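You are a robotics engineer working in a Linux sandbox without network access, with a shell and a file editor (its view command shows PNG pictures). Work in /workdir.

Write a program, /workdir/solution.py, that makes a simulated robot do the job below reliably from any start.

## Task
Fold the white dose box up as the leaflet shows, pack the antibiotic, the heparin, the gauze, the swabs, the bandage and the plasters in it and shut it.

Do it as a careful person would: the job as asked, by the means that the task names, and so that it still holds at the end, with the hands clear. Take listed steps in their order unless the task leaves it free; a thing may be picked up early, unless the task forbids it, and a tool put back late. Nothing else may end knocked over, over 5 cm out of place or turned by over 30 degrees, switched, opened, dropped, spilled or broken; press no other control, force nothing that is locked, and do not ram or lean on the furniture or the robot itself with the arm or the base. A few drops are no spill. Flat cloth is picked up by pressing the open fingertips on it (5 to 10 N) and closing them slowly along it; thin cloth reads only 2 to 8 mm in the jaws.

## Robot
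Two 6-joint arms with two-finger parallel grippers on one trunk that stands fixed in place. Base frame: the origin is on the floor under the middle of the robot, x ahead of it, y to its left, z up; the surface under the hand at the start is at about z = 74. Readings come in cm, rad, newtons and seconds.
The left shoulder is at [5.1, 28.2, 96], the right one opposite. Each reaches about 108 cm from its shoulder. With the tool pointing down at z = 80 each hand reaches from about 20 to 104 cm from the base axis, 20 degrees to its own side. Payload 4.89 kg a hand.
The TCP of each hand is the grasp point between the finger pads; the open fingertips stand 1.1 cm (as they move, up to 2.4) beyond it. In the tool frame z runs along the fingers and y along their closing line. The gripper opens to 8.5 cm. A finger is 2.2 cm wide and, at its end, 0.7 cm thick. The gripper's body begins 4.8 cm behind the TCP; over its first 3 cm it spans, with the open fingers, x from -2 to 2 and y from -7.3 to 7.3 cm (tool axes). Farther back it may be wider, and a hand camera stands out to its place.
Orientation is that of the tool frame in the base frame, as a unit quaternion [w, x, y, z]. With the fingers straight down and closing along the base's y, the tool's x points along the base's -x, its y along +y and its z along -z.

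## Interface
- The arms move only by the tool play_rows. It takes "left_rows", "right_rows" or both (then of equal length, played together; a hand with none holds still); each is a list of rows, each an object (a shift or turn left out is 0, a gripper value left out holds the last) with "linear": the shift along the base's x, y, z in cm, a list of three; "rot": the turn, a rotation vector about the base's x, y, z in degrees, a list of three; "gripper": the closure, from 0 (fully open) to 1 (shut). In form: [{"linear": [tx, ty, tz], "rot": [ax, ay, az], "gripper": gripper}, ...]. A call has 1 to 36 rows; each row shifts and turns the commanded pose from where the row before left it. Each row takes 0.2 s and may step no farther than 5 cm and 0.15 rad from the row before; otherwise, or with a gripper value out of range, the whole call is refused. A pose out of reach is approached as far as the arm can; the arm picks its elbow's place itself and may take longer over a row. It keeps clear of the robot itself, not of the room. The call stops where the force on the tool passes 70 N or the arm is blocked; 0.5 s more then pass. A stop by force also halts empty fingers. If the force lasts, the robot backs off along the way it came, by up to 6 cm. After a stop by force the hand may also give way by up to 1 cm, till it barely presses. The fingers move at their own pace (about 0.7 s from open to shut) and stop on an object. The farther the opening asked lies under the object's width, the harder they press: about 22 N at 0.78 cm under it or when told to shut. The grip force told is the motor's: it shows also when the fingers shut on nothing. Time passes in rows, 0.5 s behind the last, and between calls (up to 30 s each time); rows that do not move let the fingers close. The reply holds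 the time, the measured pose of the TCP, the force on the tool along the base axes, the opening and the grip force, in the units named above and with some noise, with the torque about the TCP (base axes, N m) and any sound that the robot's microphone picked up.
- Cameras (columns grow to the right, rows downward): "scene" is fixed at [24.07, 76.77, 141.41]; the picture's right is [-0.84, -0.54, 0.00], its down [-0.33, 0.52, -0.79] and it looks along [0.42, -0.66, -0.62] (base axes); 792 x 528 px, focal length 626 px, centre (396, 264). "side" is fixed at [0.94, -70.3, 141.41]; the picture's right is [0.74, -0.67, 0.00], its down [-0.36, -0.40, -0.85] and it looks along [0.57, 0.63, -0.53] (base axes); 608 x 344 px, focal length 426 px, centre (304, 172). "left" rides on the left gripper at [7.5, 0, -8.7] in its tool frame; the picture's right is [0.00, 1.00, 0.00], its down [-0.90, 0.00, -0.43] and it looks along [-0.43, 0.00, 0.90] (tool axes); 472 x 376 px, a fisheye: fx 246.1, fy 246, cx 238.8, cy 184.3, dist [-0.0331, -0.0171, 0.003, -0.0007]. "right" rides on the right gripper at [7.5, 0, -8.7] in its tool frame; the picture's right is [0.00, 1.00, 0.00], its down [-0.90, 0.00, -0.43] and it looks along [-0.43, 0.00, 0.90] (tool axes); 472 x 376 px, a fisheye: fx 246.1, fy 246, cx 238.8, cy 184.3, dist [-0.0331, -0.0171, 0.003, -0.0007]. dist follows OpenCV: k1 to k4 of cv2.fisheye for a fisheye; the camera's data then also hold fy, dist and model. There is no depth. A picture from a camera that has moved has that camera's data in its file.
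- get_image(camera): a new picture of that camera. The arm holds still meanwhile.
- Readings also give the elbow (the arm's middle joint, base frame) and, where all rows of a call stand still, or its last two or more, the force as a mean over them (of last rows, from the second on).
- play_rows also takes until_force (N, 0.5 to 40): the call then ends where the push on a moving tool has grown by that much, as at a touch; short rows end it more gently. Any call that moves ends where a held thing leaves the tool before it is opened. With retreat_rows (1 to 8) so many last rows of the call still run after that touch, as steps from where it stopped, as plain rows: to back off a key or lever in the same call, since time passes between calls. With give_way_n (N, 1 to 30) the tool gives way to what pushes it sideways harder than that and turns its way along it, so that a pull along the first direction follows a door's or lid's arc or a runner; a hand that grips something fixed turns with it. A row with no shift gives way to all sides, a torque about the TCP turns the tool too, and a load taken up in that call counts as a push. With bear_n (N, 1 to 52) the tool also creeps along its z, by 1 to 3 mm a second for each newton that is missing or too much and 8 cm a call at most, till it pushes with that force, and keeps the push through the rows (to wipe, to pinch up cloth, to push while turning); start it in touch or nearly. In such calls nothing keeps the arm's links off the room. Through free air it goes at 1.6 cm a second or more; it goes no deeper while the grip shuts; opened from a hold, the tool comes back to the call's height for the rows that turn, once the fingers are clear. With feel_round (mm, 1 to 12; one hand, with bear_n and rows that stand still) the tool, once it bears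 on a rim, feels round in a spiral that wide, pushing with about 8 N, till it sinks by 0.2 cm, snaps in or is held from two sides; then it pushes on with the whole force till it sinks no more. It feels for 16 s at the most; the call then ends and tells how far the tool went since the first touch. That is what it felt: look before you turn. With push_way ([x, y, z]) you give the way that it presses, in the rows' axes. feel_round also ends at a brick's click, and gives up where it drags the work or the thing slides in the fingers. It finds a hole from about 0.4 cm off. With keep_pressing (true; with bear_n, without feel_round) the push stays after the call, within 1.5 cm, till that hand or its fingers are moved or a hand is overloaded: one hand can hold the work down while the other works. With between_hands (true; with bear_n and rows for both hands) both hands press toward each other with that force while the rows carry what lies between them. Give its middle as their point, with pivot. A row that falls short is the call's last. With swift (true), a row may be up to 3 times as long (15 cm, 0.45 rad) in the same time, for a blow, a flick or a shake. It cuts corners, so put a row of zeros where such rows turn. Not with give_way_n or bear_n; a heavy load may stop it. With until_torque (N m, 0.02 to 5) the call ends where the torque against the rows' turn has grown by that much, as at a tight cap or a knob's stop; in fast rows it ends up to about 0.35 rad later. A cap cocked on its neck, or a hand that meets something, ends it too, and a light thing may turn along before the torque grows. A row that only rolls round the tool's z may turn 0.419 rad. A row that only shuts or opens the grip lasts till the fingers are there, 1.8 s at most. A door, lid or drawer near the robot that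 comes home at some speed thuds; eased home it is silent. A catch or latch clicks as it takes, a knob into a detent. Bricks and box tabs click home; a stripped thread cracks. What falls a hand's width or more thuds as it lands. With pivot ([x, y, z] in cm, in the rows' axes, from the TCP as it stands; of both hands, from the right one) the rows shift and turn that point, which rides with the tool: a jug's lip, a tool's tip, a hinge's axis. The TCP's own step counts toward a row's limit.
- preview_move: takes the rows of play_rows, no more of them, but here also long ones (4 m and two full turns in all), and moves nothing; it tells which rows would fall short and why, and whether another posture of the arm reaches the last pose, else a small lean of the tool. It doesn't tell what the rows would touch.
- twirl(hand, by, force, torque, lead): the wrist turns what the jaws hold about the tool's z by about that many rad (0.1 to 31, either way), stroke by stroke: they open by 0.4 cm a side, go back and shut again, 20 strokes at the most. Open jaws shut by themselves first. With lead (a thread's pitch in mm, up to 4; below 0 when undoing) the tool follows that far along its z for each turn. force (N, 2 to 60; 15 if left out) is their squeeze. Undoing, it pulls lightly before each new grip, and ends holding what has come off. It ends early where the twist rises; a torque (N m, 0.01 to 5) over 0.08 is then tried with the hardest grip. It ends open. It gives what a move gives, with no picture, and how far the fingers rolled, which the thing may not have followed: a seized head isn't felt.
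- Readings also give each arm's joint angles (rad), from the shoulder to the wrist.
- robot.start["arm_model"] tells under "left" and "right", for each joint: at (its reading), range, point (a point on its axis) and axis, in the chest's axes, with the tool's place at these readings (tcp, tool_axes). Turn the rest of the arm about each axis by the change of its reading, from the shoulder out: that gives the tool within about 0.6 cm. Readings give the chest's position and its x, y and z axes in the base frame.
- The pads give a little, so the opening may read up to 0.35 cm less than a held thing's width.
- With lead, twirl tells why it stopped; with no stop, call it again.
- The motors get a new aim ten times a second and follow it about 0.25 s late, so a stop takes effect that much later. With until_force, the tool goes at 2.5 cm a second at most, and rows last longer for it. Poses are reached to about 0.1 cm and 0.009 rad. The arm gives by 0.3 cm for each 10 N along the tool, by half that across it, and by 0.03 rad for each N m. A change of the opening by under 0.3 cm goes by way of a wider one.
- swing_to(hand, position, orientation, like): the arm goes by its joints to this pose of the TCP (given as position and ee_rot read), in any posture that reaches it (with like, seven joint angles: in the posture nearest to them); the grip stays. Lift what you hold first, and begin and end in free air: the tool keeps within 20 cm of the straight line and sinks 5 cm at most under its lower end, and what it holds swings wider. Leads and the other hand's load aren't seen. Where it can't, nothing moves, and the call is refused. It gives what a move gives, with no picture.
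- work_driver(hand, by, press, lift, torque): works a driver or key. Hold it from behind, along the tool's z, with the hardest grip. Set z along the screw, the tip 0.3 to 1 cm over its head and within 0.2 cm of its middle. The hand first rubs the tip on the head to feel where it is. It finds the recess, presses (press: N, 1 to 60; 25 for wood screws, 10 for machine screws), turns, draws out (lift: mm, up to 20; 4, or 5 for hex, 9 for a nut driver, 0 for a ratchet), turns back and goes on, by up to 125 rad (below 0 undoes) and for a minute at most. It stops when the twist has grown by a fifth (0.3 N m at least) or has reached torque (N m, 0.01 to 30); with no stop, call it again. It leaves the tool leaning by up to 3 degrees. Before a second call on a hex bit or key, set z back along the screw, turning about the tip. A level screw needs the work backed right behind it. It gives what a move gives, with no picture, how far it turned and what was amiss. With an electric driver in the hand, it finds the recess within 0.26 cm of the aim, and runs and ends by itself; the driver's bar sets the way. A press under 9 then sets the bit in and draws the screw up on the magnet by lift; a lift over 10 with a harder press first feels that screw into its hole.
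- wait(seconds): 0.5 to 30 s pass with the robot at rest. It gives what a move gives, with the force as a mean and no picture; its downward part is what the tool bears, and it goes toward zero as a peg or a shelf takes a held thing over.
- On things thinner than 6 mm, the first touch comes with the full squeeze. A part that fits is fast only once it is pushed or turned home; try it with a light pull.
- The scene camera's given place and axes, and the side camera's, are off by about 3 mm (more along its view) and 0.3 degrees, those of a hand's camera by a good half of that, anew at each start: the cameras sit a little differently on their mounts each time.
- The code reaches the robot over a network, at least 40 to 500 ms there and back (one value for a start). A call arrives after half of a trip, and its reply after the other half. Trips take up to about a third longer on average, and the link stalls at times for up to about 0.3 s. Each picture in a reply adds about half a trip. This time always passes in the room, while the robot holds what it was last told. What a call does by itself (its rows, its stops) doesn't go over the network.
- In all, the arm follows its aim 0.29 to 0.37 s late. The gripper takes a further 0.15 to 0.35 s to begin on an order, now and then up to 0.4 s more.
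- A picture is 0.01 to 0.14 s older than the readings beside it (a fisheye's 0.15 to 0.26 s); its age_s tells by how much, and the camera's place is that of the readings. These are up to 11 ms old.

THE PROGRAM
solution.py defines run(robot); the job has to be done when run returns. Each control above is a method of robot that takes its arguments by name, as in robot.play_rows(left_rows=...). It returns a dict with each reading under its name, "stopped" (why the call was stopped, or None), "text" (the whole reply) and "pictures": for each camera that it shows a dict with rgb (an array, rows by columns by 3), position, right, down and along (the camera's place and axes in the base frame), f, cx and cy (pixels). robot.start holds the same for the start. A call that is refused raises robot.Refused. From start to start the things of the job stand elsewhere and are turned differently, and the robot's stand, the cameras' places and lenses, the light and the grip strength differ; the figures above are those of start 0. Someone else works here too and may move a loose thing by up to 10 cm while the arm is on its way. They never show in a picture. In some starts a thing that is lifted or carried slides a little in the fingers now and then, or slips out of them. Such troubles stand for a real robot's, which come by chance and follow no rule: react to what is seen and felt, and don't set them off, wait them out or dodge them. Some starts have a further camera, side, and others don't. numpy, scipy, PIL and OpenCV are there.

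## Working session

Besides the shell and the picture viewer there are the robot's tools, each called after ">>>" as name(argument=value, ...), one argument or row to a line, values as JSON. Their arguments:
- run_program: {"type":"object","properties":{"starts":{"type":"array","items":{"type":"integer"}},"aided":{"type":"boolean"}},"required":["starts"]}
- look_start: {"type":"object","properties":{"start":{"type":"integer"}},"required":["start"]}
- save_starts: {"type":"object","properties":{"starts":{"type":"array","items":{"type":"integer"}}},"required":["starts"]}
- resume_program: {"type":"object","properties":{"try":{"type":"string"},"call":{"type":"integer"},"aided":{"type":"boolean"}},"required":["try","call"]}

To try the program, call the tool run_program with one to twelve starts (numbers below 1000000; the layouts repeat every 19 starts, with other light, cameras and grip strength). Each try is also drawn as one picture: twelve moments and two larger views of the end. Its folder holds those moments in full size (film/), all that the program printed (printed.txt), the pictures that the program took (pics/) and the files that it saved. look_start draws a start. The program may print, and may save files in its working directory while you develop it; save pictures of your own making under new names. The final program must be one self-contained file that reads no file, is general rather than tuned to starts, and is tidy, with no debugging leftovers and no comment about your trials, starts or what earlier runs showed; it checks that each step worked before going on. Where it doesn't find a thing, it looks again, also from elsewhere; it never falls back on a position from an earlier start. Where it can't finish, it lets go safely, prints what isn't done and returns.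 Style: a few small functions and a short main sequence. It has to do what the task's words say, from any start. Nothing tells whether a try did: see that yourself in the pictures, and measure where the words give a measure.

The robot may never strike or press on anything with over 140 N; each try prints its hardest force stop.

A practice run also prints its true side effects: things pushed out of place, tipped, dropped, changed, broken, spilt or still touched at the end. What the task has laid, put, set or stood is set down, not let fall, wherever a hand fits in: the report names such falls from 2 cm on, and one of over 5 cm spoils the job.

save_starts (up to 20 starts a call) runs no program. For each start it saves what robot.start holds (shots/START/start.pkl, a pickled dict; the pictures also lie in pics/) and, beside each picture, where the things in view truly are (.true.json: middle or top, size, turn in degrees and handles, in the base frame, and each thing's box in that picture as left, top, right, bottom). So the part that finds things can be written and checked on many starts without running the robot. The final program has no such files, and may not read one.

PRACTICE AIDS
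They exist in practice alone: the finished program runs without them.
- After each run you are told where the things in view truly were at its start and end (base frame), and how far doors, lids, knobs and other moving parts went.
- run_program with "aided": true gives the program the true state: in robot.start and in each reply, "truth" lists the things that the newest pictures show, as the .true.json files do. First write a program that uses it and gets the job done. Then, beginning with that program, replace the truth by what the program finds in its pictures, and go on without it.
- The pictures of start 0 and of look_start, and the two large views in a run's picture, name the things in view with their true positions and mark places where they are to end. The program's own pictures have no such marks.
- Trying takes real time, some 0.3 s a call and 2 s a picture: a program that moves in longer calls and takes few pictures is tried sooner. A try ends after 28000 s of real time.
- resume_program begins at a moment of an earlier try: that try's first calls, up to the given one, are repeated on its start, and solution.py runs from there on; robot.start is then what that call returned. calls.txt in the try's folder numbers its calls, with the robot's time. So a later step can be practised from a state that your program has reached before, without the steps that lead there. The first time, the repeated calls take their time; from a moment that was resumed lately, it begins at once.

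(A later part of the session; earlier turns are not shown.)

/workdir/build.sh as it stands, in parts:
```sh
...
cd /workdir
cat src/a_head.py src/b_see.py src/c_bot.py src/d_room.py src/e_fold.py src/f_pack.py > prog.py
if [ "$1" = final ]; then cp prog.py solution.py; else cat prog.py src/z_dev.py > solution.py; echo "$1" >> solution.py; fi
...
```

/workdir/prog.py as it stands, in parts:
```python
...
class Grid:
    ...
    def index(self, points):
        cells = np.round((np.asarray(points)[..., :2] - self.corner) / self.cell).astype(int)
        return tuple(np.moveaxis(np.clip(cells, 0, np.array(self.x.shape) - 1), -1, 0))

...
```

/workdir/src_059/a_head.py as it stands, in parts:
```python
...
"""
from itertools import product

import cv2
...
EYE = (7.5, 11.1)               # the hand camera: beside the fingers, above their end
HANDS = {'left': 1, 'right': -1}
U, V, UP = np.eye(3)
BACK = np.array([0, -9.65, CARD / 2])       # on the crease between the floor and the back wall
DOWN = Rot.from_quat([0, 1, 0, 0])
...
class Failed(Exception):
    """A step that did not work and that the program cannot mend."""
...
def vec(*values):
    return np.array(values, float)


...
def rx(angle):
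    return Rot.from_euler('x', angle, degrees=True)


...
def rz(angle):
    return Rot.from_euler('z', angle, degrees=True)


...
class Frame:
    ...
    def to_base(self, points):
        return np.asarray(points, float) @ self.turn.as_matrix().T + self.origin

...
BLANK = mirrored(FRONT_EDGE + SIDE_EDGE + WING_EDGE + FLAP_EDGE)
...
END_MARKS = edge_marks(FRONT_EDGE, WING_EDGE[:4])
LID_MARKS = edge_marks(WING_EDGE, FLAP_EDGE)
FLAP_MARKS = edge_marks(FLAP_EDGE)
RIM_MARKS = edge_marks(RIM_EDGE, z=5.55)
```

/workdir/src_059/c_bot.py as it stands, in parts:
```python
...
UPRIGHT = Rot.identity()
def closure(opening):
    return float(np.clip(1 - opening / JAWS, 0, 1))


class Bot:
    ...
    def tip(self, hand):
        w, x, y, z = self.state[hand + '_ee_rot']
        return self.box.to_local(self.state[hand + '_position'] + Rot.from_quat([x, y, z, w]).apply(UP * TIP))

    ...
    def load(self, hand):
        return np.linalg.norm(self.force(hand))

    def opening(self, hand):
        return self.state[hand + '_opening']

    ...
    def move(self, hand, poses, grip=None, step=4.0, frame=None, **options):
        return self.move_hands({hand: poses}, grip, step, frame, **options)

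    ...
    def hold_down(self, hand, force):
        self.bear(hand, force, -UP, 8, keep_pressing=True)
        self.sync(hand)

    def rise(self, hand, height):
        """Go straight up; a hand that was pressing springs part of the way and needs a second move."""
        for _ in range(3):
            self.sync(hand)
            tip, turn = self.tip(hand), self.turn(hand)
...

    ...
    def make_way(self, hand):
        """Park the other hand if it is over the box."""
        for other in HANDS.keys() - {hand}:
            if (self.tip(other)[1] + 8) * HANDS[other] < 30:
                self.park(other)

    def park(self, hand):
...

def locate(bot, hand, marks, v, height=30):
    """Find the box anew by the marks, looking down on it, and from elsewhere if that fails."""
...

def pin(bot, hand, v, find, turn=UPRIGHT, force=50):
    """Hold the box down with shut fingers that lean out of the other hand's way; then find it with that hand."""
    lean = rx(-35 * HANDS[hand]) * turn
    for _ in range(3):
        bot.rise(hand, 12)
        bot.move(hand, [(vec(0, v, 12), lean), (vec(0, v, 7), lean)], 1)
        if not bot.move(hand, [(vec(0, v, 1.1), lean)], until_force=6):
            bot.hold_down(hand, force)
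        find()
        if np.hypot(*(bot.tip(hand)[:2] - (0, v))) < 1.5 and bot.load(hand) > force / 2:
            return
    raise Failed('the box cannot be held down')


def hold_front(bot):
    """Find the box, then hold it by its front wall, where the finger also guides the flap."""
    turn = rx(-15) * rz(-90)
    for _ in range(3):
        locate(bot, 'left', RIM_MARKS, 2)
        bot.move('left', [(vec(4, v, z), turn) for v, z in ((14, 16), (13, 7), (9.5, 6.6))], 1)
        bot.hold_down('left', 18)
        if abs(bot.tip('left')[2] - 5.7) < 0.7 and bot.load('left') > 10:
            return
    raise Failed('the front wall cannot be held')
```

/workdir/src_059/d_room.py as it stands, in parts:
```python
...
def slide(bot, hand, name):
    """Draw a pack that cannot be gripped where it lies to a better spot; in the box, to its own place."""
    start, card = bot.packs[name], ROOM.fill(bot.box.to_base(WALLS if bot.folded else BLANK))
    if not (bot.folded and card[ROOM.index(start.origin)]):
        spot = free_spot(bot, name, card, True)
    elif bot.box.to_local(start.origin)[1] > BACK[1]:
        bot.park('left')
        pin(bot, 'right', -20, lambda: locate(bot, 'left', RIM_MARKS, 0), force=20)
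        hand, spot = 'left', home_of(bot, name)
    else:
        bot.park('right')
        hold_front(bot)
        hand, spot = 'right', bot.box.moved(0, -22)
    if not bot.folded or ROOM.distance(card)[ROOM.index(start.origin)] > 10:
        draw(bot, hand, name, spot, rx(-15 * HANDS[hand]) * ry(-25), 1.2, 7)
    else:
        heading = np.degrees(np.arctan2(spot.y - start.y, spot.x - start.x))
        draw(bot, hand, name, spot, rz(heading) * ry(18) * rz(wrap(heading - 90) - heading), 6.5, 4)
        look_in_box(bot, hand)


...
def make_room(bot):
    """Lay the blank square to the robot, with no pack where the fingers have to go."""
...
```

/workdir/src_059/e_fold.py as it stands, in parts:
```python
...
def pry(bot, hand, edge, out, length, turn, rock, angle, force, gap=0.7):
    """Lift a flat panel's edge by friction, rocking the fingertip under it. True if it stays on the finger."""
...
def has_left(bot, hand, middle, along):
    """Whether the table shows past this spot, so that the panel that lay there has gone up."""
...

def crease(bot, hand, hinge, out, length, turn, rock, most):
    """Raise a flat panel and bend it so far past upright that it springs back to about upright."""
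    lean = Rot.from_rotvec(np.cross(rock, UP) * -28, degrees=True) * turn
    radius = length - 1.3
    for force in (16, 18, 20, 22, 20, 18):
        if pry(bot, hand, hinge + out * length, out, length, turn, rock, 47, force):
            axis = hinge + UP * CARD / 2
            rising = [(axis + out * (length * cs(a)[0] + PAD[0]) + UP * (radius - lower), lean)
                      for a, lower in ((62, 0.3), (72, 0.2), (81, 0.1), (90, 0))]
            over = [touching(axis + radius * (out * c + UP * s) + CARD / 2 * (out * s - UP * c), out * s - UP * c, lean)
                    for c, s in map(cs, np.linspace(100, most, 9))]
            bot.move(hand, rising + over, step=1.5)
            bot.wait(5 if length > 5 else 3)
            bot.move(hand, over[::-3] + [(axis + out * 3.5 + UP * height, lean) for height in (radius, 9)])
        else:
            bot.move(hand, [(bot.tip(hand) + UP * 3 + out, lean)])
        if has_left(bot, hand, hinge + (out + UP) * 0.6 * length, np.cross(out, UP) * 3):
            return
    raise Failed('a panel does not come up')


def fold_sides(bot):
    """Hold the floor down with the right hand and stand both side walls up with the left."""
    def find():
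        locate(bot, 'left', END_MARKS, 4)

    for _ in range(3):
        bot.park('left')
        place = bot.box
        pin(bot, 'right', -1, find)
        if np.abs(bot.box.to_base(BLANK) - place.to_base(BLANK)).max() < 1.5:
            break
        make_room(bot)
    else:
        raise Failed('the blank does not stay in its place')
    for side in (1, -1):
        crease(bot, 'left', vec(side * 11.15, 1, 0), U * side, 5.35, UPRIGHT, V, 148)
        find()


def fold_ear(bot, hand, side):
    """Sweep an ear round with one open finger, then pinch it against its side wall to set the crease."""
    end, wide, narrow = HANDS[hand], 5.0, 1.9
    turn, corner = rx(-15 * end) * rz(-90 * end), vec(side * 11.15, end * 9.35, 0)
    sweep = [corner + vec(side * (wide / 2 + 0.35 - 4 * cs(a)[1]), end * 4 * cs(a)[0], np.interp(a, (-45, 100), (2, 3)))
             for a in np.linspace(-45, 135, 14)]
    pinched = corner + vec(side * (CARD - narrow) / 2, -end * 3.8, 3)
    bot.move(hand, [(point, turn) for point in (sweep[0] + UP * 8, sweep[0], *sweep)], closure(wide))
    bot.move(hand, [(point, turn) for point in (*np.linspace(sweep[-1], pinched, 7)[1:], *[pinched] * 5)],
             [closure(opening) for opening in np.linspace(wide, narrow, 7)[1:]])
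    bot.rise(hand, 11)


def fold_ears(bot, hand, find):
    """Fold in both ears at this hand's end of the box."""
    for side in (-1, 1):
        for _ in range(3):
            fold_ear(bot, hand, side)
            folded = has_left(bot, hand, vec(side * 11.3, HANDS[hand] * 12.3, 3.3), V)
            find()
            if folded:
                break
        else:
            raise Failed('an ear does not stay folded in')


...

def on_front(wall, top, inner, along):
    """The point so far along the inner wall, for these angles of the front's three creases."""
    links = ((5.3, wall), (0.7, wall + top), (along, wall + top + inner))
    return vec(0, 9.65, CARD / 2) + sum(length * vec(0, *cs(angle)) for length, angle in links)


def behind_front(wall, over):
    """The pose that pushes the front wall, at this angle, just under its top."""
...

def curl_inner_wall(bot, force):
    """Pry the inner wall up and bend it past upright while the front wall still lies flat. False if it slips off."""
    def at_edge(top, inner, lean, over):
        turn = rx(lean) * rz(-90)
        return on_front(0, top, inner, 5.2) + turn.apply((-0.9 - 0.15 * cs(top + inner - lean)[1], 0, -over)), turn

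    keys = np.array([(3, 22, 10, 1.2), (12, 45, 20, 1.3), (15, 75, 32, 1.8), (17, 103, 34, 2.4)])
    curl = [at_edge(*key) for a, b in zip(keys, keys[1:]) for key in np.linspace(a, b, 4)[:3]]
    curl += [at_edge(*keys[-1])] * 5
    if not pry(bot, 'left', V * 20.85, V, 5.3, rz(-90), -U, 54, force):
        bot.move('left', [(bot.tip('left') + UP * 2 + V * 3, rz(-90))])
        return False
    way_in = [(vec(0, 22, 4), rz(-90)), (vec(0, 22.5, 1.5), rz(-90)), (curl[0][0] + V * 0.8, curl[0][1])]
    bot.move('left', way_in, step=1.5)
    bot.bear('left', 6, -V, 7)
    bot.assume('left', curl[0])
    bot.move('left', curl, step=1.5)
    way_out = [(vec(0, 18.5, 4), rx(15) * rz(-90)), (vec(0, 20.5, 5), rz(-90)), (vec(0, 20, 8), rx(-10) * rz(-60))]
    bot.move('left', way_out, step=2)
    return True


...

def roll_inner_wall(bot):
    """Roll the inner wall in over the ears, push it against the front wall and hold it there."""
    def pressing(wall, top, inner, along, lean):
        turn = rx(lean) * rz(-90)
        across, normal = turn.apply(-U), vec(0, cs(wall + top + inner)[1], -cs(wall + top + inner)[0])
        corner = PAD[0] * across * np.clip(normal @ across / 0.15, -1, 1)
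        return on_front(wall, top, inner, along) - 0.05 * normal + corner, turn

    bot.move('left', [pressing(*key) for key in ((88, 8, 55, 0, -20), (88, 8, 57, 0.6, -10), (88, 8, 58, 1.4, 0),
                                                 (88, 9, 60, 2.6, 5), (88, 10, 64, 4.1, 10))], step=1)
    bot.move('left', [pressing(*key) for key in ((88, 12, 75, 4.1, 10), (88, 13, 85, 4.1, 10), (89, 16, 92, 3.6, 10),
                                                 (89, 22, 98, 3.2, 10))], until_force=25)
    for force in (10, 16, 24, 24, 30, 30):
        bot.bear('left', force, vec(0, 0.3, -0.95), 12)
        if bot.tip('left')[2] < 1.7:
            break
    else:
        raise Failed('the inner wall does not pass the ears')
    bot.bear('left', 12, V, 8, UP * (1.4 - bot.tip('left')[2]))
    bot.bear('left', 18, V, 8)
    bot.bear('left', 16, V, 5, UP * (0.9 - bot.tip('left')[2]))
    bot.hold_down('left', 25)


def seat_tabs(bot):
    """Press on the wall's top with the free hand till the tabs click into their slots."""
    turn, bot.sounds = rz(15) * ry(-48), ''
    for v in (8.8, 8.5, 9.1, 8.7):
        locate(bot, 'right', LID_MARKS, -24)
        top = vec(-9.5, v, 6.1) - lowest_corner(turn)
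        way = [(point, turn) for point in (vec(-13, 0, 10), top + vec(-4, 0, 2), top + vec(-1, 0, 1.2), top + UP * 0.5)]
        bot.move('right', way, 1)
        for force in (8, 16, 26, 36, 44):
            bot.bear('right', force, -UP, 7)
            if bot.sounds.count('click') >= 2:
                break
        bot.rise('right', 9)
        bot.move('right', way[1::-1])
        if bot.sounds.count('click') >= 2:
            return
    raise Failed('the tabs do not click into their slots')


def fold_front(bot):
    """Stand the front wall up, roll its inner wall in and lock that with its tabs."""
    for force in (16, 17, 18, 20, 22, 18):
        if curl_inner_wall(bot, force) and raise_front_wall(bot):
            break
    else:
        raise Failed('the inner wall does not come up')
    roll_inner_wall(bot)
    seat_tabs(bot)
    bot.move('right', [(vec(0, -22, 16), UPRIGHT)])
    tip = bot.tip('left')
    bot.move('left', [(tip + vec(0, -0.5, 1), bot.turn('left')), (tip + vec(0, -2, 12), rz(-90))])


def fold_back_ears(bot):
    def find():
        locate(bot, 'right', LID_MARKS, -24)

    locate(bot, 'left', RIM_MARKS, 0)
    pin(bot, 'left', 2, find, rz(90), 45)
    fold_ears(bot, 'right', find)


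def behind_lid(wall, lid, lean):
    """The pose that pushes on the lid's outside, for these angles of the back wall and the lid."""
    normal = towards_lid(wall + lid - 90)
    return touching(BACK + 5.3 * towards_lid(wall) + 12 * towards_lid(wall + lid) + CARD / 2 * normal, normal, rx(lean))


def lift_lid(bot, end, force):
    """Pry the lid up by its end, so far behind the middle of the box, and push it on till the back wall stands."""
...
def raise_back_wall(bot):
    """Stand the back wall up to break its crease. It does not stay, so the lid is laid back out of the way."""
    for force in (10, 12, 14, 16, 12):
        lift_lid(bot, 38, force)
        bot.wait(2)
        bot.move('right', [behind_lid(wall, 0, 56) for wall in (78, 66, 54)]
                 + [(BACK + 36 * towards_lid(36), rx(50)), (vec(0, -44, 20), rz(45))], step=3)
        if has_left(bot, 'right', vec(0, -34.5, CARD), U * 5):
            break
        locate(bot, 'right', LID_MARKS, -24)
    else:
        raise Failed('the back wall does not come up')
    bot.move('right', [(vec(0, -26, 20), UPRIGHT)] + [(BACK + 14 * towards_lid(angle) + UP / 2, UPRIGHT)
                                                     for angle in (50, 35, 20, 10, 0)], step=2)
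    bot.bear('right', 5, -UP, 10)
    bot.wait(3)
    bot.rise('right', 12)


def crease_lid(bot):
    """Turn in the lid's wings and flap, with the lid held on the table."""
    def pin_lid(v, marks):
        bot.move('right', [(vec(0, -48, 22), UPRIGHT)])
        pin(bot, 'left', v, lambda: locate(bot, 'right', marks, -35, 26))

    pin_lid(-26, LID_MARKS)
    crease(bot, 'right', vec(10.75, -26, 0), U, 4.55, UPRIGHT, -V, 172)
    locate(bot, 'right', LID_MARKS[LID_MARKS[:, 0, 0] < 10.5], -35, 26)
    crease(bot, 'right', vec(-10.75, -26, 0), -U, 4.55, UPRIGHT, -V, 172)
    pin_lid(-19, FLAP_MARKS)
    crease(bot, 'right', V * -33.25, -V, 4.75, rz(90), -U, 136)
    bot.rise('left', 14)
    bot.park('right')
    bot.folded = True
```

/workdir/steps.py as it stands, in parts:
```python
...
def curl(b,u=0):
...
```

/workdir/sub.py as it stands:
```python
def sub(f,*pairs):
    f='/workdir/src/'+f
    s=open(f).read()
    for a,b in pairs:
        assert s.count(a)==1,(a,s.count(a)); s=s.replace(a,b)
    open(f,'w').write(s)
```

```bash
cd /workdir
python3 - <<'P'
from sub import sub
import re
s=open('src/c_bot.py').read()
a=s.index('def pin(bot'); b=s.index('def hold_front')
s=s[:a]+'''def pin(bot, hand, v, sight, turn=UPRIGHT, force=45):
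    """See to it that this hand holds the box down, leaning away from the other, which then finds the box anew."""
    def pinned():
        return np.hypot(*(bot.tip(hand)[:2] - (0, v))) < 1.5 and bot.load(hand) > 0.7 * force

    lean = rx(-35 * HANDS[hand]) * turn
    for _ in range(3):
        if not pinned():
            bot.park(OTHER[hand])
            bot.rise(hand, 12)
            bot.move(hand, [(vec(0, v, 12), lean), (vec(0, v, 7), lean)], 1)
            if not bot.move(hand, [(vec(0, v, 1.1), lean)], until_force=6):
                bot.hold_down(hand, force)
        locate(bot, OTHER[hand], *sight)
        if pinned():
            return
    raise Failed('the box cannot be held down')


'''+s[b:]
open('src/c_bot.py','w').write(s)
sub('c_bot.py',("""        for other in HANDS.keys() - {hand}:
            if (self.tip(other)[1] + 8) * HANDS[other] < 30:
                self.park(other)
""","""        other = OTHER[hand]
        if (self.tip(other)[1] + 8) * HANDS[other] < 30:
            self.park(other)
"""))
sub('a_head.py',("HANDS = {'left': 1, 'right': -1}\n","HANDS = {'left': 1, 'right': -1}\nOTHER = {'left': 'right', 'right': 'left'}\n"),
("from itertools import product\n","from functools import partial\nfrom itertools import product\n"),
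("FLAP_MARKS = ","NEAR_LID_MARKS = LID_MARKS[LID_MARKS[:, 0, 0] < 10.5]\nFLAP_MARKS = "))
sub('d_room.py',("""        bot.park('left')
        pin(bot, 'right', -20, lambda: locate(bot, 'left', RIM_MARKS, 0), force=20)
""","""        pin(bot, 'right', -20, (RIM_MARKS, 0), force=20)
"""))
s=open('src/e_fold.py').read()
def cut(s,start,end,new):
    a=s.index(start); b=s.index(end,a) if end else len(s)
    return s[:a]+new+s[b:]
s=s.replace("def crease(bot, hand, hinge, out, length, turn, rock, most):","def crease(bot, hand, hold, hinge, out, length, turn, rock, most):")
s=s.replace("""    for force in (16, 18, 20, 22, 20, 18):
        if pry(""","""    for force in (16, 18, 20, 22, 20, 18):
        hold()
        if pry(""")
s=cut(s,'def fold_sides','def fold_ear(','''def fold_sides(bot):
    """Hold the floor down with the right hand and stand both side walls up with the left."""
    hold = partial(pin, bot, 'right', -1, (END_MARKS, 4), force=50)
    for _ in range(3):
        place = bot.box
        hold()
        if np.abs(bot.box.to_base(BLANK) - place.to_base(BLANK)).max() < 1.5:
            break
        make_room(bot)
    else:
        raise Failed('the blank does not stay in its place')
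    for side in (1, -1):
        crease(bot, 'left', hold, vec(side * 11.15, 1, 0), U * side, 5.35, UPRIGHT, V, 148)


''')
s=cut(s,'def fold_ears(','def on_front','''def fold_ears(bot, hand, hold):
    """Fold in both ears at this hand's end of the box."""
    for side in (-1, 1):
        for _ in range(3):
            hold(bot)
            fold_ear(bot, hand, side)
            if has_left(bot, hand, vec(side * 11.3, HANDS[hand] * 12.3, 3.3), V):
                break
        else:
            raise Failed('an ear does not stay folded in')


def pin_for_front(bot):
    pin(bot, 'right', -5, (END_MARKS, 4))


def fold_front_ears(bot):
    fold_ears(bot, 'left', pin_for_front)


''')
s=cut(s,'def curl_inner_wall','def roll_inner_wall','''def holding_front(wall, top, inner, along=2.0):
    """The pose in which the jaws hold the inner wall, so far from its crease."""
    return on_front(wall, top, inner, along), rx(wall + top + inner - 90)


def grip_inner_wall(bot, force):
    """Pry the inner wall up a little, scoop it up with one jaw and grip it. False if it is not in the jaws."""
    pry(bot, 'left', V * 20.85, V, 5.3, rz(-90), -U, 54, force)
    above = (vec(0, 23.8, 7.2), rx(-35))
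    bot.move('left', [(vec(0, 22, 4), rz(-90)), (vec(0, 24, 7), rz(-90))])
    bot.move('left', [above], closure(3.5))
    scoop = [(vec(0, v, z), rx(-35)) for v, z in ((21.3, 3.6), (19.9, 1.55), (19.1, 1.6), (18, 2))]
    bot.move('left', scoop + [holding_front(0, 5, 52)], step=1)
    bot.move('left', [holding_front(0, 5, 52)] * 3, 1)
    if 0.1 < bot.opening('left') < 0.7:
        return True
    bot.move('left', [holding_front(0, 5, 52)] * 3 + [holding_front(0, 5, 52, 8), above], closure(3.5), step=2)
    return False


def raise_front_wall(bot):
    """Turn the gripped inner wall about its own crease, lift the front wall by it, then push that upright."""
    bot.move('left', [holding_front(0, -15, total + 15) for total in (57, 57, 57, *range(62, 116, 6), *[116] * 5)])
    bot.move('left', [holding_front(0, 5, 57)]
             + [holding_front(wall, 5, 57 - wall / 5) for wall in (7, 14, 21, 28, 35, 42, 49, 55, 55, 55)]
             + [holding_front(wall, 5, 55) for wall in (45, 37, 30)], step=2)
    bot.move('left', [holding_front(30, 5, 55)] * 4 + [holding_front(30, 5, 55, 7)], closure(3.5), step=2)
    turn = behind_front(30, 1)[1]
    bot.move('left', [(vec(0, 20, 10), turn), (vec(0, 17.5, 1.5), turn)], 1, step=2)
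    pushing = [behind_front(wall, np.interp(wall, (70, 88), (1, 0.6))) for wall in (30, 40, 50, 60, 70, 80, 88, 88)]
    bot.move('left', pushing, step=1)


''')
s=s.replace("""        if curl_inner_wall(bot, force) and raise_front_wall(bot):
            break
    else:
        raise Failed('the inner wall does not come up')
""","""        pin_for_front(bot)
        if grip_inner_wall(bot, force):
            break
    else:
        raise Failed('the inner wall does not come up')
    raise_front_wall(bot)
""")
s=cut(s,'def fold_back_ears','def behind_lid','''def pin_for_back(bot):
    pin(bot, 'left', 2, (LID_MARKS, -24), rz(90))


def fold_back_ears(bot):
    locate(bot, 'left', RIM_MARKS, 0)
    fold_ears(bot, 'right', pin_for_back)


''')
s=s.replace("""        lift_lid(bot, 38, force)
""","""        pin_for_back(bot)
        lift_lid(bot, 38, force)
""").replace("""            break
        locate(bot, 'right', LID_MARKS, -24)
""","""            break
""")
s=cut(s,'def crease_lid',None,'''def crease_lid(bot):
    """Turn in the lid's wings and flap, with the lid held on the table."""
    def hold(v, marks):
        return partial(pin, bot, 'left', v, (marks, -35, 26), force=50)

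    crease(bot, 'right', hold(-26, LID_MARKS), vec(10.75, -26, 0), U, 4.55, UPRIGHT, -V, 172)
    crease(bot, 'right', hold(-26, NEAR_LID_MARKS), vec(-10.75, -26, 0), -U, 4.55, UPRIGHT, -V, 172)
    crease(bot, 'right', hold(-19, FLAP_MARKS), V * -33.25, -V, 4.75, rz(90), -U, 136)
    bot.rise('left', 14)
    bot.park('right')
    bot.folded = True


''')
open('src/e_fold.py','w').write(s)
P
diff src_059/e_fold.py src/e_fold.py | grep -c .; ./build.sh "DEV={'first':4,'last':5,'setup':lambda b:b.mounts.update(left=vec(-0.023, 0.08, 0.058, -0.002, -0.002, 0.0),right=vec(0.129, 0.312, -0.343, -0.002, 0.002, 0.004))}"; sed -n '/^#9[5-9] /p' runs/060_start1212/log.txt | cut -c1-120
```

```text
156
1268 prog.py
#95 179.5 fold_ears:963.look l(-0.21 13.81 19.08) F(-0.4 0.3 0.4) o0.00 | err(0.04 -0.09 -0.1) lbe-7 ls84 rs81 lfe89 rfe
#97 183.1 locate:482.look l(2.60 4.01 18.65) F(0.1 1.0 1.1) o0.00 | err(0.04 -0.09 -0.1) lbe-7 ls84 rs81 lfe89 rfe88 
#99 187.0 pry:885 l(-0.78 22.65 0.59) F(-0.2 0.2 -0.4) o0.00 | err(0.06 0.00 -0.0) wt1 lbe-7 ls84 rs81 
```

>>> resume_program(
  try="060_start1212",
  call=98,
  aided=true,
)

```text
start 1212: the program ran to its end; ended at 274 s after 38 calls; force stops 0; side effects: none; picture: runs/061_start1212/film.png
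truly, at the start (base frame, cm): white dose box middle [70.1, 15.9, 74.1], turned -176.0 degrees; antibiotic middle [62.2, 43.2, 75.1], turned -130.0 degrees; white dose box inside top [70.1, 15.8, 74.3], turned -176.0 degrees; heparin middle [47.9, 51.2, 75.0], turned -72.0 degrees; gauze middle [76.4, 48.6, 75.0], turned 15.0 degrees; swabs middle [47.9, -29.2, 75.1], turned -61.0 degrees; bandage middle [61.1, -43.3, 75.2], turned 94.0 degrees; plasters middle [85.6, -40.3, 74.9], turned 121.0 degrees; white dose box right lid wing middle [58.9, -9.3, 74.1], turned to 0.0 degrees (shut 90.0, open 0.0); white dose box inner wall middle [68.9, 34.1, 74.1], turned to -0.0 degrees (shut 90.0, open 0.0); white dose box wall top middle [69.1, 31.2, 74.1], turned to -0.0 degrees (shut 90.0, open 0.0); white dose box right front ear middle [55.5, 27.3, 74.1], turned to -0.0 degrees (shut 90.0, open 0.0); white dose box front wall middle [69.3, 28.2, 74.1], turned to -0.0 degrees (shut 90.0, open 0.0); white dose box lid flap middle [72.4, -19.5, 74.1], turned to 0.0 degrees (shut 90.0, open 0.0); white dose box lid middle [71.7, -8.1, 74.1], turned to 0.0 degrees (shut 90.0, open 0.0); white dose box right back ear middle [57.1, 2.8, 74.1], turned to 0.0 degrees (shut 90.0, open 0.0)
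truly, at the end (base frame, cm): white dose box middle [66.4, 10.9, 74.1], turned -179.0 degrees; antibiotic middle [62.2, 43.2, 75.1], turned -130.0 degrees; white dose box inside top [66.4, 10.7, 74.3], turned -179.0 degrees; heparin middle [47.9, 51.2, 75.0], turned -72.0 degrees; gauze middle [76.4, 48.6, 75.0], turned 15.0 degrees; swabs middle [47.9, -29.2, 75.1], turned -61.0 degrees; bandage middle [61.1, -43.3, 75.2], turned 94.0 degrees; plasters middle [85.6, -40.3, 74.9], turned 121.0 degrees; white dose box wall top middle [66.2, 20.2, 79.5], turned to 79.4 degrees (shut 90.0, open 0.0); white dose box inner wall middle [66.2, 19.8, 77.0], turned to 99.7 degrees (shut 90.0, open 0.0); white dose box front wall middle [66.2, 20.5, 76.8], turned to 89.6 degrees (shut 90.0, open 0.0); white dose box right front ear middle [57.9, 20.1, 76.9], turned to 89.6 degrees (shut 90.0, open 0.0); white dose box left front ear middle [74.5, 20.3, 76.9], turned to 89.6 degrees (shut 90.0, open 0.0); white dose box right side middle [55.2, 10.7, 76.8], turned to 88.8 degrees (shut 90.0, open 0.0); white dose box left side middle [77.6, 11.1, 76.8], turned to 88.8 degrees (shut 90.0, open 0.0); white dose box lid middle [66.8, -13.3, 74.2], turned to -0.1 degrees (shut 90.0, open 0.0)
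truly, parts that move: white dose box right lid wing turns from 90 (shut) to 0 (open) degrees: 0 at the start, 0 to 0.2 on the way, 0.2 at the end; white dose box inner wall turns from 90 (shut) to 0 (open) degrees: -0 at the start, -0 to 122.1 on the way, 99.7 at the end; white dose box wall top turns from 90 (shut) to 0 (open) degrees: -0 at the start, -0 to 80.7 on the way, 79.4 at the end; white dose box right front ear turns from 90 (shut) to 0 (open) degrees: -0 at the start, -10.6 to 161.7 on the way, 89.6 at the end; white dose box front wall turns from 90 (shut) to 0 (open) degrees: -0 at the start, -0 to 90.9 on the way, 89.6 at the end; white dose box lid flap turns from 90 (shut) to 0 (open) degrees: 0 at the start, 0 to 0.2 on the way, 0.2 at the end; white dose box lid turns from 90 (shut) to 0 (open) degrees: 0 at the start, -0.5 to 0 on the way, -0.1 at the end; white dose box right back ear turns from 90 (shut) to 0 (open) degrees: 0 at the start, -10.6 to 0.1 on the way, -0.5 at the end
The box is folded, packed and shut.
```

```bash
cd /workdir; cut -c1-200 runs/061_start1212/log.txt
```

```text
== fold the front wall and roll it in #0 
#1 184.4 locate:485.look l(2.50 4.01 18.91) F(-0.1 -0.7 0.5) o0.00 | err(0.00 0.00 0.0) lbe-7 ls84 rs81 lfe89 rfe88 
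   fit #2 locate:486 (66.2 10.3 1.1) q0.96 err(0.07 -0.03 -0.0) lbe-7 ls84 rs81 lfe89 rfe88
#3 188.4 pry:892 l(-0.62 22.81 0.56) F(0.0 0.7 0.0) o0.00 | err(0.07 -0.03 -0.0) wt1 lbe-7 ls84 rs81 
#4 190.1 pry:893.bear5 l(-0.66 22.76 0.02) F(-0.9 0.8 6.6) o0.00 | err(0.07 -0.03 -0.0) wt1 lbe-7 ls84 rs81 
#5 192.5 pry:897.bear16 l(-0.64 21.85 0.05) F(-1.5 15.8 5.6) o0.00 | err(0.07 -0.03 -0.0) wt1 lbe-7 ls84 rs81 
#6 197.2 pry:900 l(-0.71 19.34 4.31) F(1.0 6.3 4.2) o0.00 | err(-0.03 0.17 0.0) iw16 wt41 rfe88 lbe-7 ls84 
#7 198.9 grip_inner_wall:1002 l(0.01 23.88 7.04) F(-0.3 0.1 -0.3) o0.00 | err(-0.03 0.17 0.0) iw3 wt17 lbe-7 ls84 rs81 
#8 202.0 grip_inner_wall:1003 l(-0.03 23.82 7.08) F(0.9 -0.1 -1.0) o3.49 | err(-0.03 0.17 -0.0) iw3 lbe-7 ls84 wt17 rs81 
#9 205.3 grip_inner_wall:1005 l(-0.03 16.71 1.90) F(0.0 1.2 -0.5) o3.50 | err(-0.03 0.17 -0.1) iw6 wt24 fw3 rfe88 lfe89 lbe-7 ls84 
#10 206.5 grip_inner_wall:1006 l(0.00 16.27 1.94) F(1.3 -10.6 1.7) o0.32 | err(-0.03 0.07 -0.1) iw17 wt36 fw2 lfe89 rfe88 lbe-7 ls84 
#11 210.6 raise_front_wall:1015 l(0.06 14.80 1.95) F(-2.7 1.1 3.3) o0.32 | err(-0.03 0.07 -0.1) iw78 wt37 lfe89 rfe88 lbe-7 ls84 
#12 215.2 raise_front_wall:1016 l(0.08 14.60 5.18) F(1.0 -10.8 -7.7) o0.30 | err(-0.03 -0.03 0.0) iw39 wt16 fw33 lfe89 rfe88 lbe-7 ls84 
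#13 218.6 raise_front_wall:1019 l(0.09 15.00 10.20) F(0.2 -0.4 -0.7) o3.48 | err(-0.03 -0.03 0.0) iw38 wt17 fw22 lbe-7 ls84 rs81 
#14 222.6 raise_front_wall:1021 l(0.00 17.32 1.51) F(0.7 0.6 0.1) o0.00 | err(-0.03 -0.03 0.2) iw38 wt17 fw22 rfe88 lfe89 lbe-7 ls84 
#15 226.1 raise_front_wall:1023 l(0.01 10.90 5.08) F(-0.2 2.2 0.0) o0.00 | err(-0.03 -0.03 0.2) wt17 iw38 fw89 rfe89 lfe89 lbe-7 ls84 
#16 228.6 roll_inner_wall:1034 l(0.12 6.97 7.54) F(-0.2 1.6 1.5) o0.00 | err(-0.03 -0.03 0.2) iw50 wt24 fw89 lfe90 rfe91 lbe-7 ls83 
#17 230.8 roll_inner_wall:1036 l(-0.12 5.55 4.89) F(-1.1 -0.9 12.3) o0.00 | err(-0.03 -0.03 0.2) iw81 wt30 fw91 rfe93 lfe94 lbe-7 ls83 
#18 233.8 roll_inner_wall:1039.bear10 l(-0.07 5.67 4.39) F(1.2 -0.3 8.2) o0.00 | err(-0.03 -0.03 0.2) iw89 wt33 fw91 rfe93 lfe93 lbe-7 ls83 
#19 236.9 roll_inner_wall:1039.bear16 l(-0.02 5.90 3.29) F(0.5 -3.0 10.5) o0.00 | err(-0.03 -0.03 0.2) iw103 wt36 fw89 rfe89 lfe89 lbe-7 ls84 
#20 239.9 roll_inner_wall:1039.bear24 l(-0.13 6.46 0.68) F(0.4 -6.0 2.6) o0.00 | err(-0.03 -0.03 0.2) iw114 fw90 wt49 rfe90 lfe90 lbe-7 rs87 
#21 242.2 roll_inner_wall:1044.bear12 l(-0.20 7.32 1.04) F(-0.9 -5.3 -2.3) o0.00 | err(-0.03 -0.03 0.2) iw122 fw90 wt50 rfe90 lfe90 lbe-7 ls87 
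#22 244.5 roll_inner_wall:1045.bear18 l(-0.26 7.90 1.08) F(1.5 -16.4 -5.3) o0.00 | err(-0.03 -0.03 0.1) iw122 fw91 wt58 rfe90 lfe90 lbe-7 ls88 
#23 246.1 roll_inner_wall:1046.bear16 l(-0.25 7.95 1.07) F(-1.0 -15.4 0.8) o0.00 | err(-0.03 -0.13 0.2) iw121 fw90 wt58 rfe90 lfe90 lbe-7 ls88 
#24 248.4 roll_inner_wall:1047.hold_down25 l(-0.14 7.96 0.38) F(-4.5 -13.0 25.1) o0.00 | err(-0.03 -0.13 0.2) iw120 fw90 wt59 rfe90 lfe90 lbe-7 ls88 
#25 250.7 locate:483.rise r(0.36 -5.20 9.65) F(-0.4 0.8 -0.6) o0.00 | err(-0.24 -0.33 0.0) iw120 fw90 wt59 rfe90 lfe90 rs88 ls88 
#26 251.7 locate:483.rise r(0.36 -5.20 12.03) F(0.4 0.6 0.1) o0.00 | err(-0.24 -0.33 0.0) iw120 fw90 wt59 rfe90 lfe90 rs88 ls88 
#27 254.1 locate:485.look r(2.26 -23.86 18.75) F(0.5 1.0 0.0) o0.00 | err(-0.24 -0.33 0.0) iw120 fw90 wt59 rfe90 lfe90 rs88 ls88 
   fit #28 locate:486 (66.4 10.8 1.0) q0.76 err(-0.03 0.16 -0.0) iw120 fw90 wt59 rfe90 lfe90 rs88 ls88
#29 257.7 seat_tabs:1057 r(-8.76 8.91 7.41) F(-1.1 -0.4 0.3) o0.00 | err(-0.03 0.16 -0.0) iw120 fw90 wt59 rfe90 lfe90 rs88 ls88 
#30 259.8 seat_tabs:1059.bear8 r(-8.71 8.87 6.58) F(-1.5 -0.9 6.8) o0.00 | err(-0.03 0.16 -0.0) iw120 fw90 wt60 rfe90 lfe90 rs88 ls88 
#31 261.8 seat_tabs:1059.bear16 r(-8.75 8.88 6.55) F(-1.9 -2.7 14.9) o0.00 | err(-0.03 0.16 -0.0) iw119 fw90 wt60 rfe90 lfe90 rs88 ls88 
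#32 263.9 seat_tabs:1059.bear26 r(-8.72 8.89 6.47) F(-3.1 -4.5 26.6) o0.00 | err(-0.03 0.16 -0.0) iw114 fw90 wt66 rfe90 lfe90 rs88 ls88 
#33 265.9 seat_tabs:1059.bear36 r(-8.74 8.88 6.27) F(-4.1 -5.3 35.2) o0.00 | err(-0.04 0.06 0.1) iw100 fw90 wt81 rfe90 lfe90 rs89 ls89 !! heard: click, click
#34 267.1 seat_tabs:1062.rise r(-8.72 8.89 7.00) F(0.1 -0.1 0.5) o0.00 | err(-0.04 0.06 -0.0) iw100 fw90 wt81 rfe90 lfe90 rs89 ls89 
#35 268.2 seat_tabs:1062.rise r(-8.70 8.90 8.92) F(0.5 0.2 0.2) o0.00 | err(-0.04 0.06 -0.0) iw100 fw90 wt81 rfe90 lfe90 rs89 ls89 
#36 270.1 seat_tabs:1063 r(-13.01 -0.06 9.86) F(-0.0 -0.5 -0.5) o0.00 | err(-0.04 0.06 -0.1) iw100 fw90 wt81 rfe90 lfe90 rs89 ls89 
#37 272.1 fold_front:1080 r(-0.18 -21.85 16.27) F(-0.6 1.3 0.1) o0.00 | err(-0.04 0.06 -0.0) iw100 fw90 wt81 rfe90 lfe90 rs89 ls89 
#38 273.6 fold_front:1082 l(-0.13 6.48 11.18) F(0.3 0.4 -0.8) o0.00 | err(-0.04 -0.14 -0.0) wt79 iw100 fw90 rfe90 lfe90 rs89 ls89 
END {'antibiotic': ([62.2, 43.2, 75.1], 0), 'heparin': ([47.9, 51.2, 75.0], 0), 'gauze': ([76.4, 48.6, 75.0], 0), 'swabs': ([47.9, -29.2, 75.1], 0), 'bandage': ([61.1, -43.3, 75.2], 0), 'plasters': ([
```

```bash
cd /workdir && python3 - <<'P'
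from sub import sub
sub('e_fold.py',('''def raise_front_wall(bot):
    """Turn the gripped inner wall about its own crease, lift the front wall by it, then push that upright."""
    bot.move('left', [holding_front(0, -15, total + 15) for total in (57, 57, 57, *range(62, 116, 6), *[116] * 5)])
    bot.move('left', [holding_front(0, 5, 57)]
             + [holding_front(wall, 5, 57 - wall / 5) for wall in (7, 14, 21, 28, 35, 42, 49, 55, 55, 55)]
''','''def turn_inner_wall(bot):
    """Bend the gripped inner wall past upright, pulling it out and down so that the crease beside it stays flat."""
    turning = [holding_front(0, 0, inner) for inner in (57, 57, 57, *range(62, 116, 6), *[116] * 5)]
    bot.move('left', [(point + vec(0, 0.3, -0.2), turn) for point, turn in turning])


def raise_front_wall(bot):
    """Lift the front wall by the gripped inner wall to break its crease, then push it upright."""
    bot.move('left', [holding_front(wall, 5, 57 - wall / 5) for wall in (0, 7, 14, 21, 28, 35, 42, 49, 55, 55, 55)]
'''),
("""    raise_front_wall(bot)
    roll""","""    turn_inner_wall(bot)
    raise_front_wall(bot)
    roll"""))
P
./build.sh "DEV={}"; sed -n '/^def holding_front/,/^def roll_inner/p' src/e_fold.py
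```

```text
1273 prog.py
def holding_front(wall, top, inner, along=2.0):
    """The pose in which the jaws hold the inner wall, so far from its crease."""
    return on_front(wall, top, inner, along), rx(wall + top + inner - 90)


def grip_inner_wall(bot, force):
    """Pry the inner wall up a little, scoop it up with one jaw and grip it. False if it is not in the jaws."""
    pry(bot, 'left', V * 20.85, V, 5.3, rz(-90), -U, 54, force)
    above = (vec(0, 23.8, 7.2), rx(-35))
    bot.move('left', [(vec(0, 22, 4), rz(-90)), (vec(0, 24, 7), rz(-90))])
    bot.move('left', [above], closure(3.5))
    scoop = [(vec(0, v, z), rx(-35)) for v, z in ((21.3, 3.6), (19.9, 1.55), (19.1, 1.6), (18, 2))]
    bot.move('left', scoop + [holding_front(0, 5, 52)], step=1)
    bot.move('left', [holding_front(0, 5, 52)] * 3, 1)
    if 0.1 < bot.opening('left') < 0.7:
        return True
    bot.move('left', [holding_front(0, 5, 52)] * 3 + [holding_front(0, 5, 52, 8), above], closure(3.5), step=2)
    return False


def turn_inner_wall(bot):
    """Bend the gripped inner wall past upright, pulling it out and down so that the crease beside it stays flat."""
    turning = [holding_front(0, 0, inner) for inner in (57, 57, 57, *range(62, 116, 6), *[116] * 5)]
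    bot.move('left', [(point + vec(0, 0.3, -0.2), turn) for point, turn in turning])


def raise_front_wall(bot):
    """Lift the front wall by the gripped inner wall to break its crease, then push it upright."""
    bot.move('left', [holding_front(wall, 5, 57 - wall / 5) for wall in (0, 7, 14, 21, 28, 35, 42, 49, 55, 55, 55)]
             + [holding_front(wall, 5, 55) for wall in (45, 37, 30)], step=2)
    bot.move('left', [holding_front(30, 5, 55)] * 4 + [holding_front(30, 5, 55, 7)], closure(3.5), step=2)
    turn = behind_front(30, 1)[1]
    bot.move('left', [(vec(0, 20, 10), turn), (vec(0, 17.5, 1.5), turn)], 1, step=2)
    pushing = [behind_front(wall, np.interp(wall, (70, 88), (1, 0.6))) for wall in (30, 40, 50, 60, 70, 80, 88, 88)]
    bot.move('left', pushing, step=1)


def roll_inner_wall(bot):
```

>>> run_program(
  starts=[202,1212,707,2014,2053,2098,2135,2174,2212,2250,2293,2331],
  aided=true,
)

```text
start 202: the program ran to its end; ended at 919 s after 379 calls; force stops 0; side effects: none; picture: runs/062_start202/film.png
truly, at the start (base frame, cm): white dose box middle [77.0, 6.1, 74.1], turned 177.0 degrees; antibiotic middle [71.8, 40.4, 75.1], turned 114.0 degrees; white dose box inside top [77.0, 5.9, 74.3], turned 177.0 degrees; heparin middle [99.3, 32.1, 75.0], turned 180.0 degrees; gauze middle [88.4, 39.9, 75.0], turned 58.0 degrees; swabs middle [59.6, -37.7, 75.1], turned -25.0 degrees; bandage middle [70.2, -47.6, 75.2], turned 120.0 degrees; plasters middle [98.0, -35.4, 74.9], turned 117.0 degrees; white dose box lid flap middle [74.9, -29.3, 74.1], turned to 0.0 degrees (shut 90.0, open 0.0); white dose box right front ear middle [63.9, 19.1, 74.1], turned to -0.0 degrees (shut 90.0, open 0.0); white dose box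 inner wall middle [78.0, 24.3, 74.1], turned to -0.0 degrees (shut 90.0, open 0.0); white dose box wall top middle [77.8, 21.4, 74.1], turned to -0.0 degrees (shut 90.0, open 0.0); white dose box front wall middle [77.7, 18.4, 74.1], turned to -0.0 degrees (shut 90.0, open 0.0); white dose box lid middle [75.6, -18.0, 74.1], turned to 0.0 degrees (shut 90.0, open 0.0); white dose box right lid wing middle [62.8, -17.6, 74.1], turned to 0.0 degrees (shut 90.0, open 0.0); white dose box right side middle [63.2, 6.9, 74.1], turned to 0.0 degrees (shut 90.0, open 0.0)
truly, at the end (base frame, cm): white dose box middle [71.8, 7.3, 74.1], turned -179.0 degrees; antibiotic middle [72.8, 2.4, 75.4], turned 91.0 degrees; white dose box inside top [71.8, 7.1, 74.3], turned -179.0 degrees; heparin middle [72.7, 10.5, 75.3], turned -90.0 degrees; gauze middle [66.1, 10.5, 75.3], turned 1.0 degrees; swabs middle [78.2, 10.7, 75.4], turned 1.0 degrees; bandage middle [78.5, 3.8, 75.5], turned -179.0 degrees; plasters middle [66.2, 3.5, 75.2], turned -178.0 degrees; white dose box wall top middle [71.6, 16.7, 79.5], turned to 80.1 degrees (shut 90.0, open 0.0); white dose box front wall middle [71.6, 17.0, 76.8], turned to 89.6 degrees (shut 90.0, open 0.0); white dose box right front ear middle [63.4, 16.5, 76.8], turned to 89.6 degrees (shut 90.0, open 0.0); white dose box inner wall middle [71.6, 16.3, 77.0], turned to 99.0 degrees (shut 90.0, open 0.0); white dose box lid flap middle [71.6, 15.8, 77.1], turned to 87.0 degrees (shut 90.0, open 0.0); white dose box left front ear middle [79.8, 16.8, 76.7], turned to 89.6 degrees (shut 90.0, open 0.0); white dose box lid middle [71.8, 6.6, 79.4], turned to 92.8 degrees (shut 90.0, open 0.0); white dose box right lid wing middle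 [61.3, 6.8, 77.3], turned to 95.8 degrees (shut 90.0, open 0.0)
truly, parts that move: white dose box lid flap turns from 90 (shut) to 0 (open) degrees: 0 at the start, 0 to 135.3 on the way, 87 at the end; white dose box right front ear turns from 90 (shut) to 0 (open) degrees: -0 at the start, -10.9 to 163.2 on the way, 89.6 at the end; white dose box inner wall turns from 90 (shut) to 0 (open) degrees: -0 at the start, -0 to 122.5 on the way, 99 at the end; white dose box wall top turns from 90 (shut) to 0 (open) degrees: -0 at the start, -0 to 82.8 on the way, 80.1 at the end; white dose box front wall turns from 90 (shut) to 0 (open) degrees: -0 at the start, -0.1 to 91 on the way, 89.6 at the end; white dose box lid turns from 90 (shut) to 0 (open) degrees: 0 at the start, -1.8 to 93.2 on the way, 92.8 at the end; white dose box right lid wing turns from 90 (shut) to 0 (open) degrees: 0 at the start, 0 to 166.4 on the way, 95.8 at the end; white dose box right side turns from 90 (shut) to 0 (open) degrees: 0 at the start, 0 to 139.9 on the way, 89.5 at the end
The box is folded, packed and shut.

start 1212: the program ran to its end; ended at 787 s after 345 calls; force stops 0; side effects: none; picture: runs/062_start1212/film.png
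truly, at the start (base frame, cm): white dose box middle [70.1, 15.9, 74.1], turned -176.0 degrees; antibiotic middle [62.2, 43.2, 75.1], turned -130.0 degrees; white dose box inside top [70.1, 15.8, 74.3], turned -176.0 degrees; heparin middle [47.9, 51.2, 75.0], turned -72.0 degrees; gauze middle [76.4, 48.6, 75.0], turned 15.0 degrees; swabs middle [47.9, -29.2, 75.1], turned -61.0 degrees; bandage middle [61.1, -43.3, 75.2], turned 94.0 degrees; plasters middle [85.6, -40.3, 74.9], turned 121.0 degrees; white dose box right lid wing middle [58.9, -9.3, 74.1], turned to 0.0 degrees (shut 90.0, open 0.0); white dose box inner wall middle [68.9, 34.1, 74.1], turned to -0.0 degrees (shut 90.0, open 0.0); white dose box wall top middle [69.1, 31.2, 74.1], turned to -0.0 degrees (shut 90.0, open 0.0); white dose box right front ear middle [55.5, 27.3, 74.1], turned to -0.0 degrees (shut 90.0, open 0.0); white dose box front wall middle [69.3, 28.2, 74.1], turned to -0.0 degrees (shut 90.0, open 0.0); white dose box lid flap middle [72.4, -19.5, 74.1], turned to 0.0 degrees (shut 90.0, open 0.0); white dose box lid middle [71.7, -8.1, 74.1], turned to 0.0 degrees (shut 90.0, open 0.0); white dose box right back ear middle [57.1, 2.8, 74.1], turned to 0.0 degrees (shut 90.0, open 0.0)
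truly, at the end (base frame, cm): white dose box middle [68.1, 12.2, 74.1], turned -178.0 degrees; antibiotic middle [69.3, 7.3, 75.4], turned -88.0 degrees; white dose box inside top [68.1, 12.0, 74.3], turned -178.0 degrees; heparin middle [68.9, 15.7, 75.3], turned -88.0 degrees; gauze middle [62.0, 15.2, 75.3], turned 2.0 degrees; swabs middle [74.5, 15.7, 75.4], turned 2.0 degrees; bandage middle [74.8, 8.8, 75.5], turned -178.0 degrees; plasters middle [62.3, 8.3, 75.2], turned -178.0 degrees; white dose box wall top middle [67.7, 21.5, 79.5], turned to 77.8 degrees (shut 90.0, open 0.0); white dose box front wall middle [67.7, 21.9, 76.8], turned to 89.6 degrees (shut 90.0, open 0.0); white dose box right front ear middle [59.5, 21.2, 76.8], turned to 89.6 degrees (shut 90.0, open 0.0); white dose box inner wall middle [67.7, 21.2, 77.0], turned to 101.2 degrees (shut 90.0, open 0.0); white dose box lid flap middle [67.8, 20.8, 76.6], turned to 88.2 degrees (shut 90.0, open 0.0); white dose box left front ear middle [75.9, 21.9, 76.8], turned to 89.6 degrees (shut 90.0, open 0.0); white dose box lid middle [68.1, 11.7, 79.1], turned to 92.1 degrees (shut 90.0, open 0.0); white dose box right lid wing middle [57.6, 11.5, 77.0], turned to 95.1 degrees (shut 90.0, open 0.0)
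truly, parts that move: white dose box right lid wing turns from 90 (shut) to 0 (open) degrees: 0 at the start, 0 to 165.8 on the way, 95.1 at the end; white dose box inner wall turns from 90 (shut) to 0 (open) degrees: -0 at the start, -0 to 123.5 on the way, 101.2 at the end; white dose box wall top turns from 90 (shut) to 0 (open) degrees: -0 at the start, -0 to 80.6 on the way, 77.8 at the end; white dose box right front ear turns from 90 (shut) to 0 (open) degrees: -0 at the start, -11.8 to 162.2 on the way, 89.6 at the end; white dose box front wall turns from 90 (shut) to 0 (open) degrees: -0 at the start, -0.1 to 90.6 on the way, 89.6 at the end; white dose box lid flap turns from 90 (shut) to 0 (open) degrees: 0 at the start, 0 to 137 on the way, 88.2 at the end; white dose box lid turns from 90 (shut) to 0 (open) degrees: 0 at the start, -2.8 to 92.1 on the way, 92.1 at the end; white dose box right back ear turns from 90 (shut) to 0 (open) degrees: 0 at the start, -11.8 to 162.3 on the way, 89.6 at the end
The box is folded, packed and shut.

start 707: the program ran to its end; ended at 998 s after 375 calls; force stops 0; side effects: none; picture: runs/062_start707/film.png
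truly, at the start (base frame, cm): white dose box middle [70.7, 14.8, 74.1], turned 171.0 degrees; antibiotic middle [94.3, 38.4, 75.1], turned 157.0 degrees; white dose box inside top [70.7, 14.6, 74.3], turned 171.0 degrees; heparin middle [57.8, 39.6, 75.0], turned 60.0 degrees; gauze middle [79.2, 48.3, 75.0], turned -103.0 degrees; swabs middle [66.9, -32.9, 75.1], turned -126.0 degrees; bandage middle [52.5, -35.7, 75.2], turned -101.0 degrees; plasters middle [78.6, -41.7, 74.9], turned 116.0 degrees; white dose box right front ear middle [59.1, 29.1, 74.1], turned to -0.0 degrees (shut 90.0, open 0.0); white dose box wall top middle [73.2, 29.9, 74.1], turned to -0.0 degrees (shut 90.0, open 0.0); white dose box front wall middle [72.8, 26.9, 74.1], turned to -0.0 degrees (shut 90.0, open 0.0); white dose box inner wall middle [73.7, 32.8, 74.1], turned to -0.0 degrees (shut 90.0, open 0.0); white dose box right side middle [57.1, 17.0, 74.1], turned to 0.0 degrees (shut 90.0, open 0.0); white dose box lid flap middle [65.0, -20.2, 74.1], turned to 0.0 degrees (shut 90.0, open 0.0); white dose box right lid wing middle [54.1, -7.3, 74.1], turned to 0.0 degrees (shut 90.0, open 0.0); white dose box left front ear middle [86.4, 24.6, 74.1], turned to -0.0 degrees (shut 90.0, open 0.0)
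truly, at the end (base frame, cm): white dose box middle [71.4, 7.1, 74.1], turned 179.0 degrees; antibiotic middle [72.4, 2.2, 75.4], turned 88.0 degrees; white dose box inside top [71.4, 6.9, 74.3], turned 179.0 degrees; heparin middle [72.4, 10.4, 75.3], turned 89.0 degrees; gauze middle [66.0, 10.4, 75.3], turned 179.0 degrees; swabs middle [78.0, 10.2, 75.4], turned 178.0 degrees; bandage middle [77.8, 3.4, 75.5], turned 179.0 degrees; plasters middle [65.7, 3.7, 75.2], turned 179.0 degrees; white dose box wall top middle [71.6, 16.4, 79.5], turned to 78.4 degrees (shut 90.0, open 0.0); white dose box front wall middle [71.6, 16.8, 76.8], turned to 89.6 degrees (shut 90.0, open 0.0); white dose box right front ear middle [63.4, 16.6, 76.8], turned to 89.6 degrees (shut 90.0, open 0.0); white dose box inner wall middle [71.6, 16.1, 77.0], turned to 100.6 degrees (shut 90.0, open 0.0); white dose box lid flap middle [71.6, 15.6, 77.3], turned to 87.5 degrees (shut 90.0, open 0.0); white dose box left front ear middle [79.8, 16.3, 76.8], turned to 89.6 degrees (shut 90.0, open 0.0); white dose box lid middle [71.4, 6.4, 79.5], turned to 92.3 degrees (shut 90.0, open 0.0); white dose box right lid wing middle [60.9, 7.0, 77.4], turned to 96.7 degrees (shut 90.0, open 0.0)
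truly, parts that move: white dose box right front ear turns from 90 (shut) to 0 (open) degrees: -0 at the start, -12.4 to 162.8 on the way, 89.6 at the end; white dose box wall top turns from 90 (shut) to 0 (open) degrees: -0 at the start, -0 to 81.1 on the way, 78.4 at the end; white dose box front wall turns from 90 (shut) to 0 (open) degrees: -0 at the start, -0.1 to 90.6 on the way, 89.6 at the end; white dose box inner wall turns from 90 (shut) to 0 (open) degrees: -0 at the start, -0 to 124.3 on the way, 100.6 at the end; white dose box right side turns from 90 (shut) to 0 (open) degrees: 0 at the start, 0 to 140.7 on the way, 89.5 at the end; white dose box lid flap turns from 90 (shut) to 0 (open) degrees: 0 at the start, 0 to 140.3 on the way, 87.5 at the end; white dose box right lid wing turns from 90 (shut) to 0 (open) degrees: 0 at the start, 0 to 166.8 on the way, 96.7 at the end; white dose box left front ear turns from 90 (shut) to 0 (open) degrees: -0 at the start, -20.5 to 163.2 on the way, 89.6 at the end
The box is folded, packed and shut.

start 2014: the program ran to its end; ended at 893 s after 401 calls; force stops 0; side effects: none; picture: runs/062_start2014/film.png
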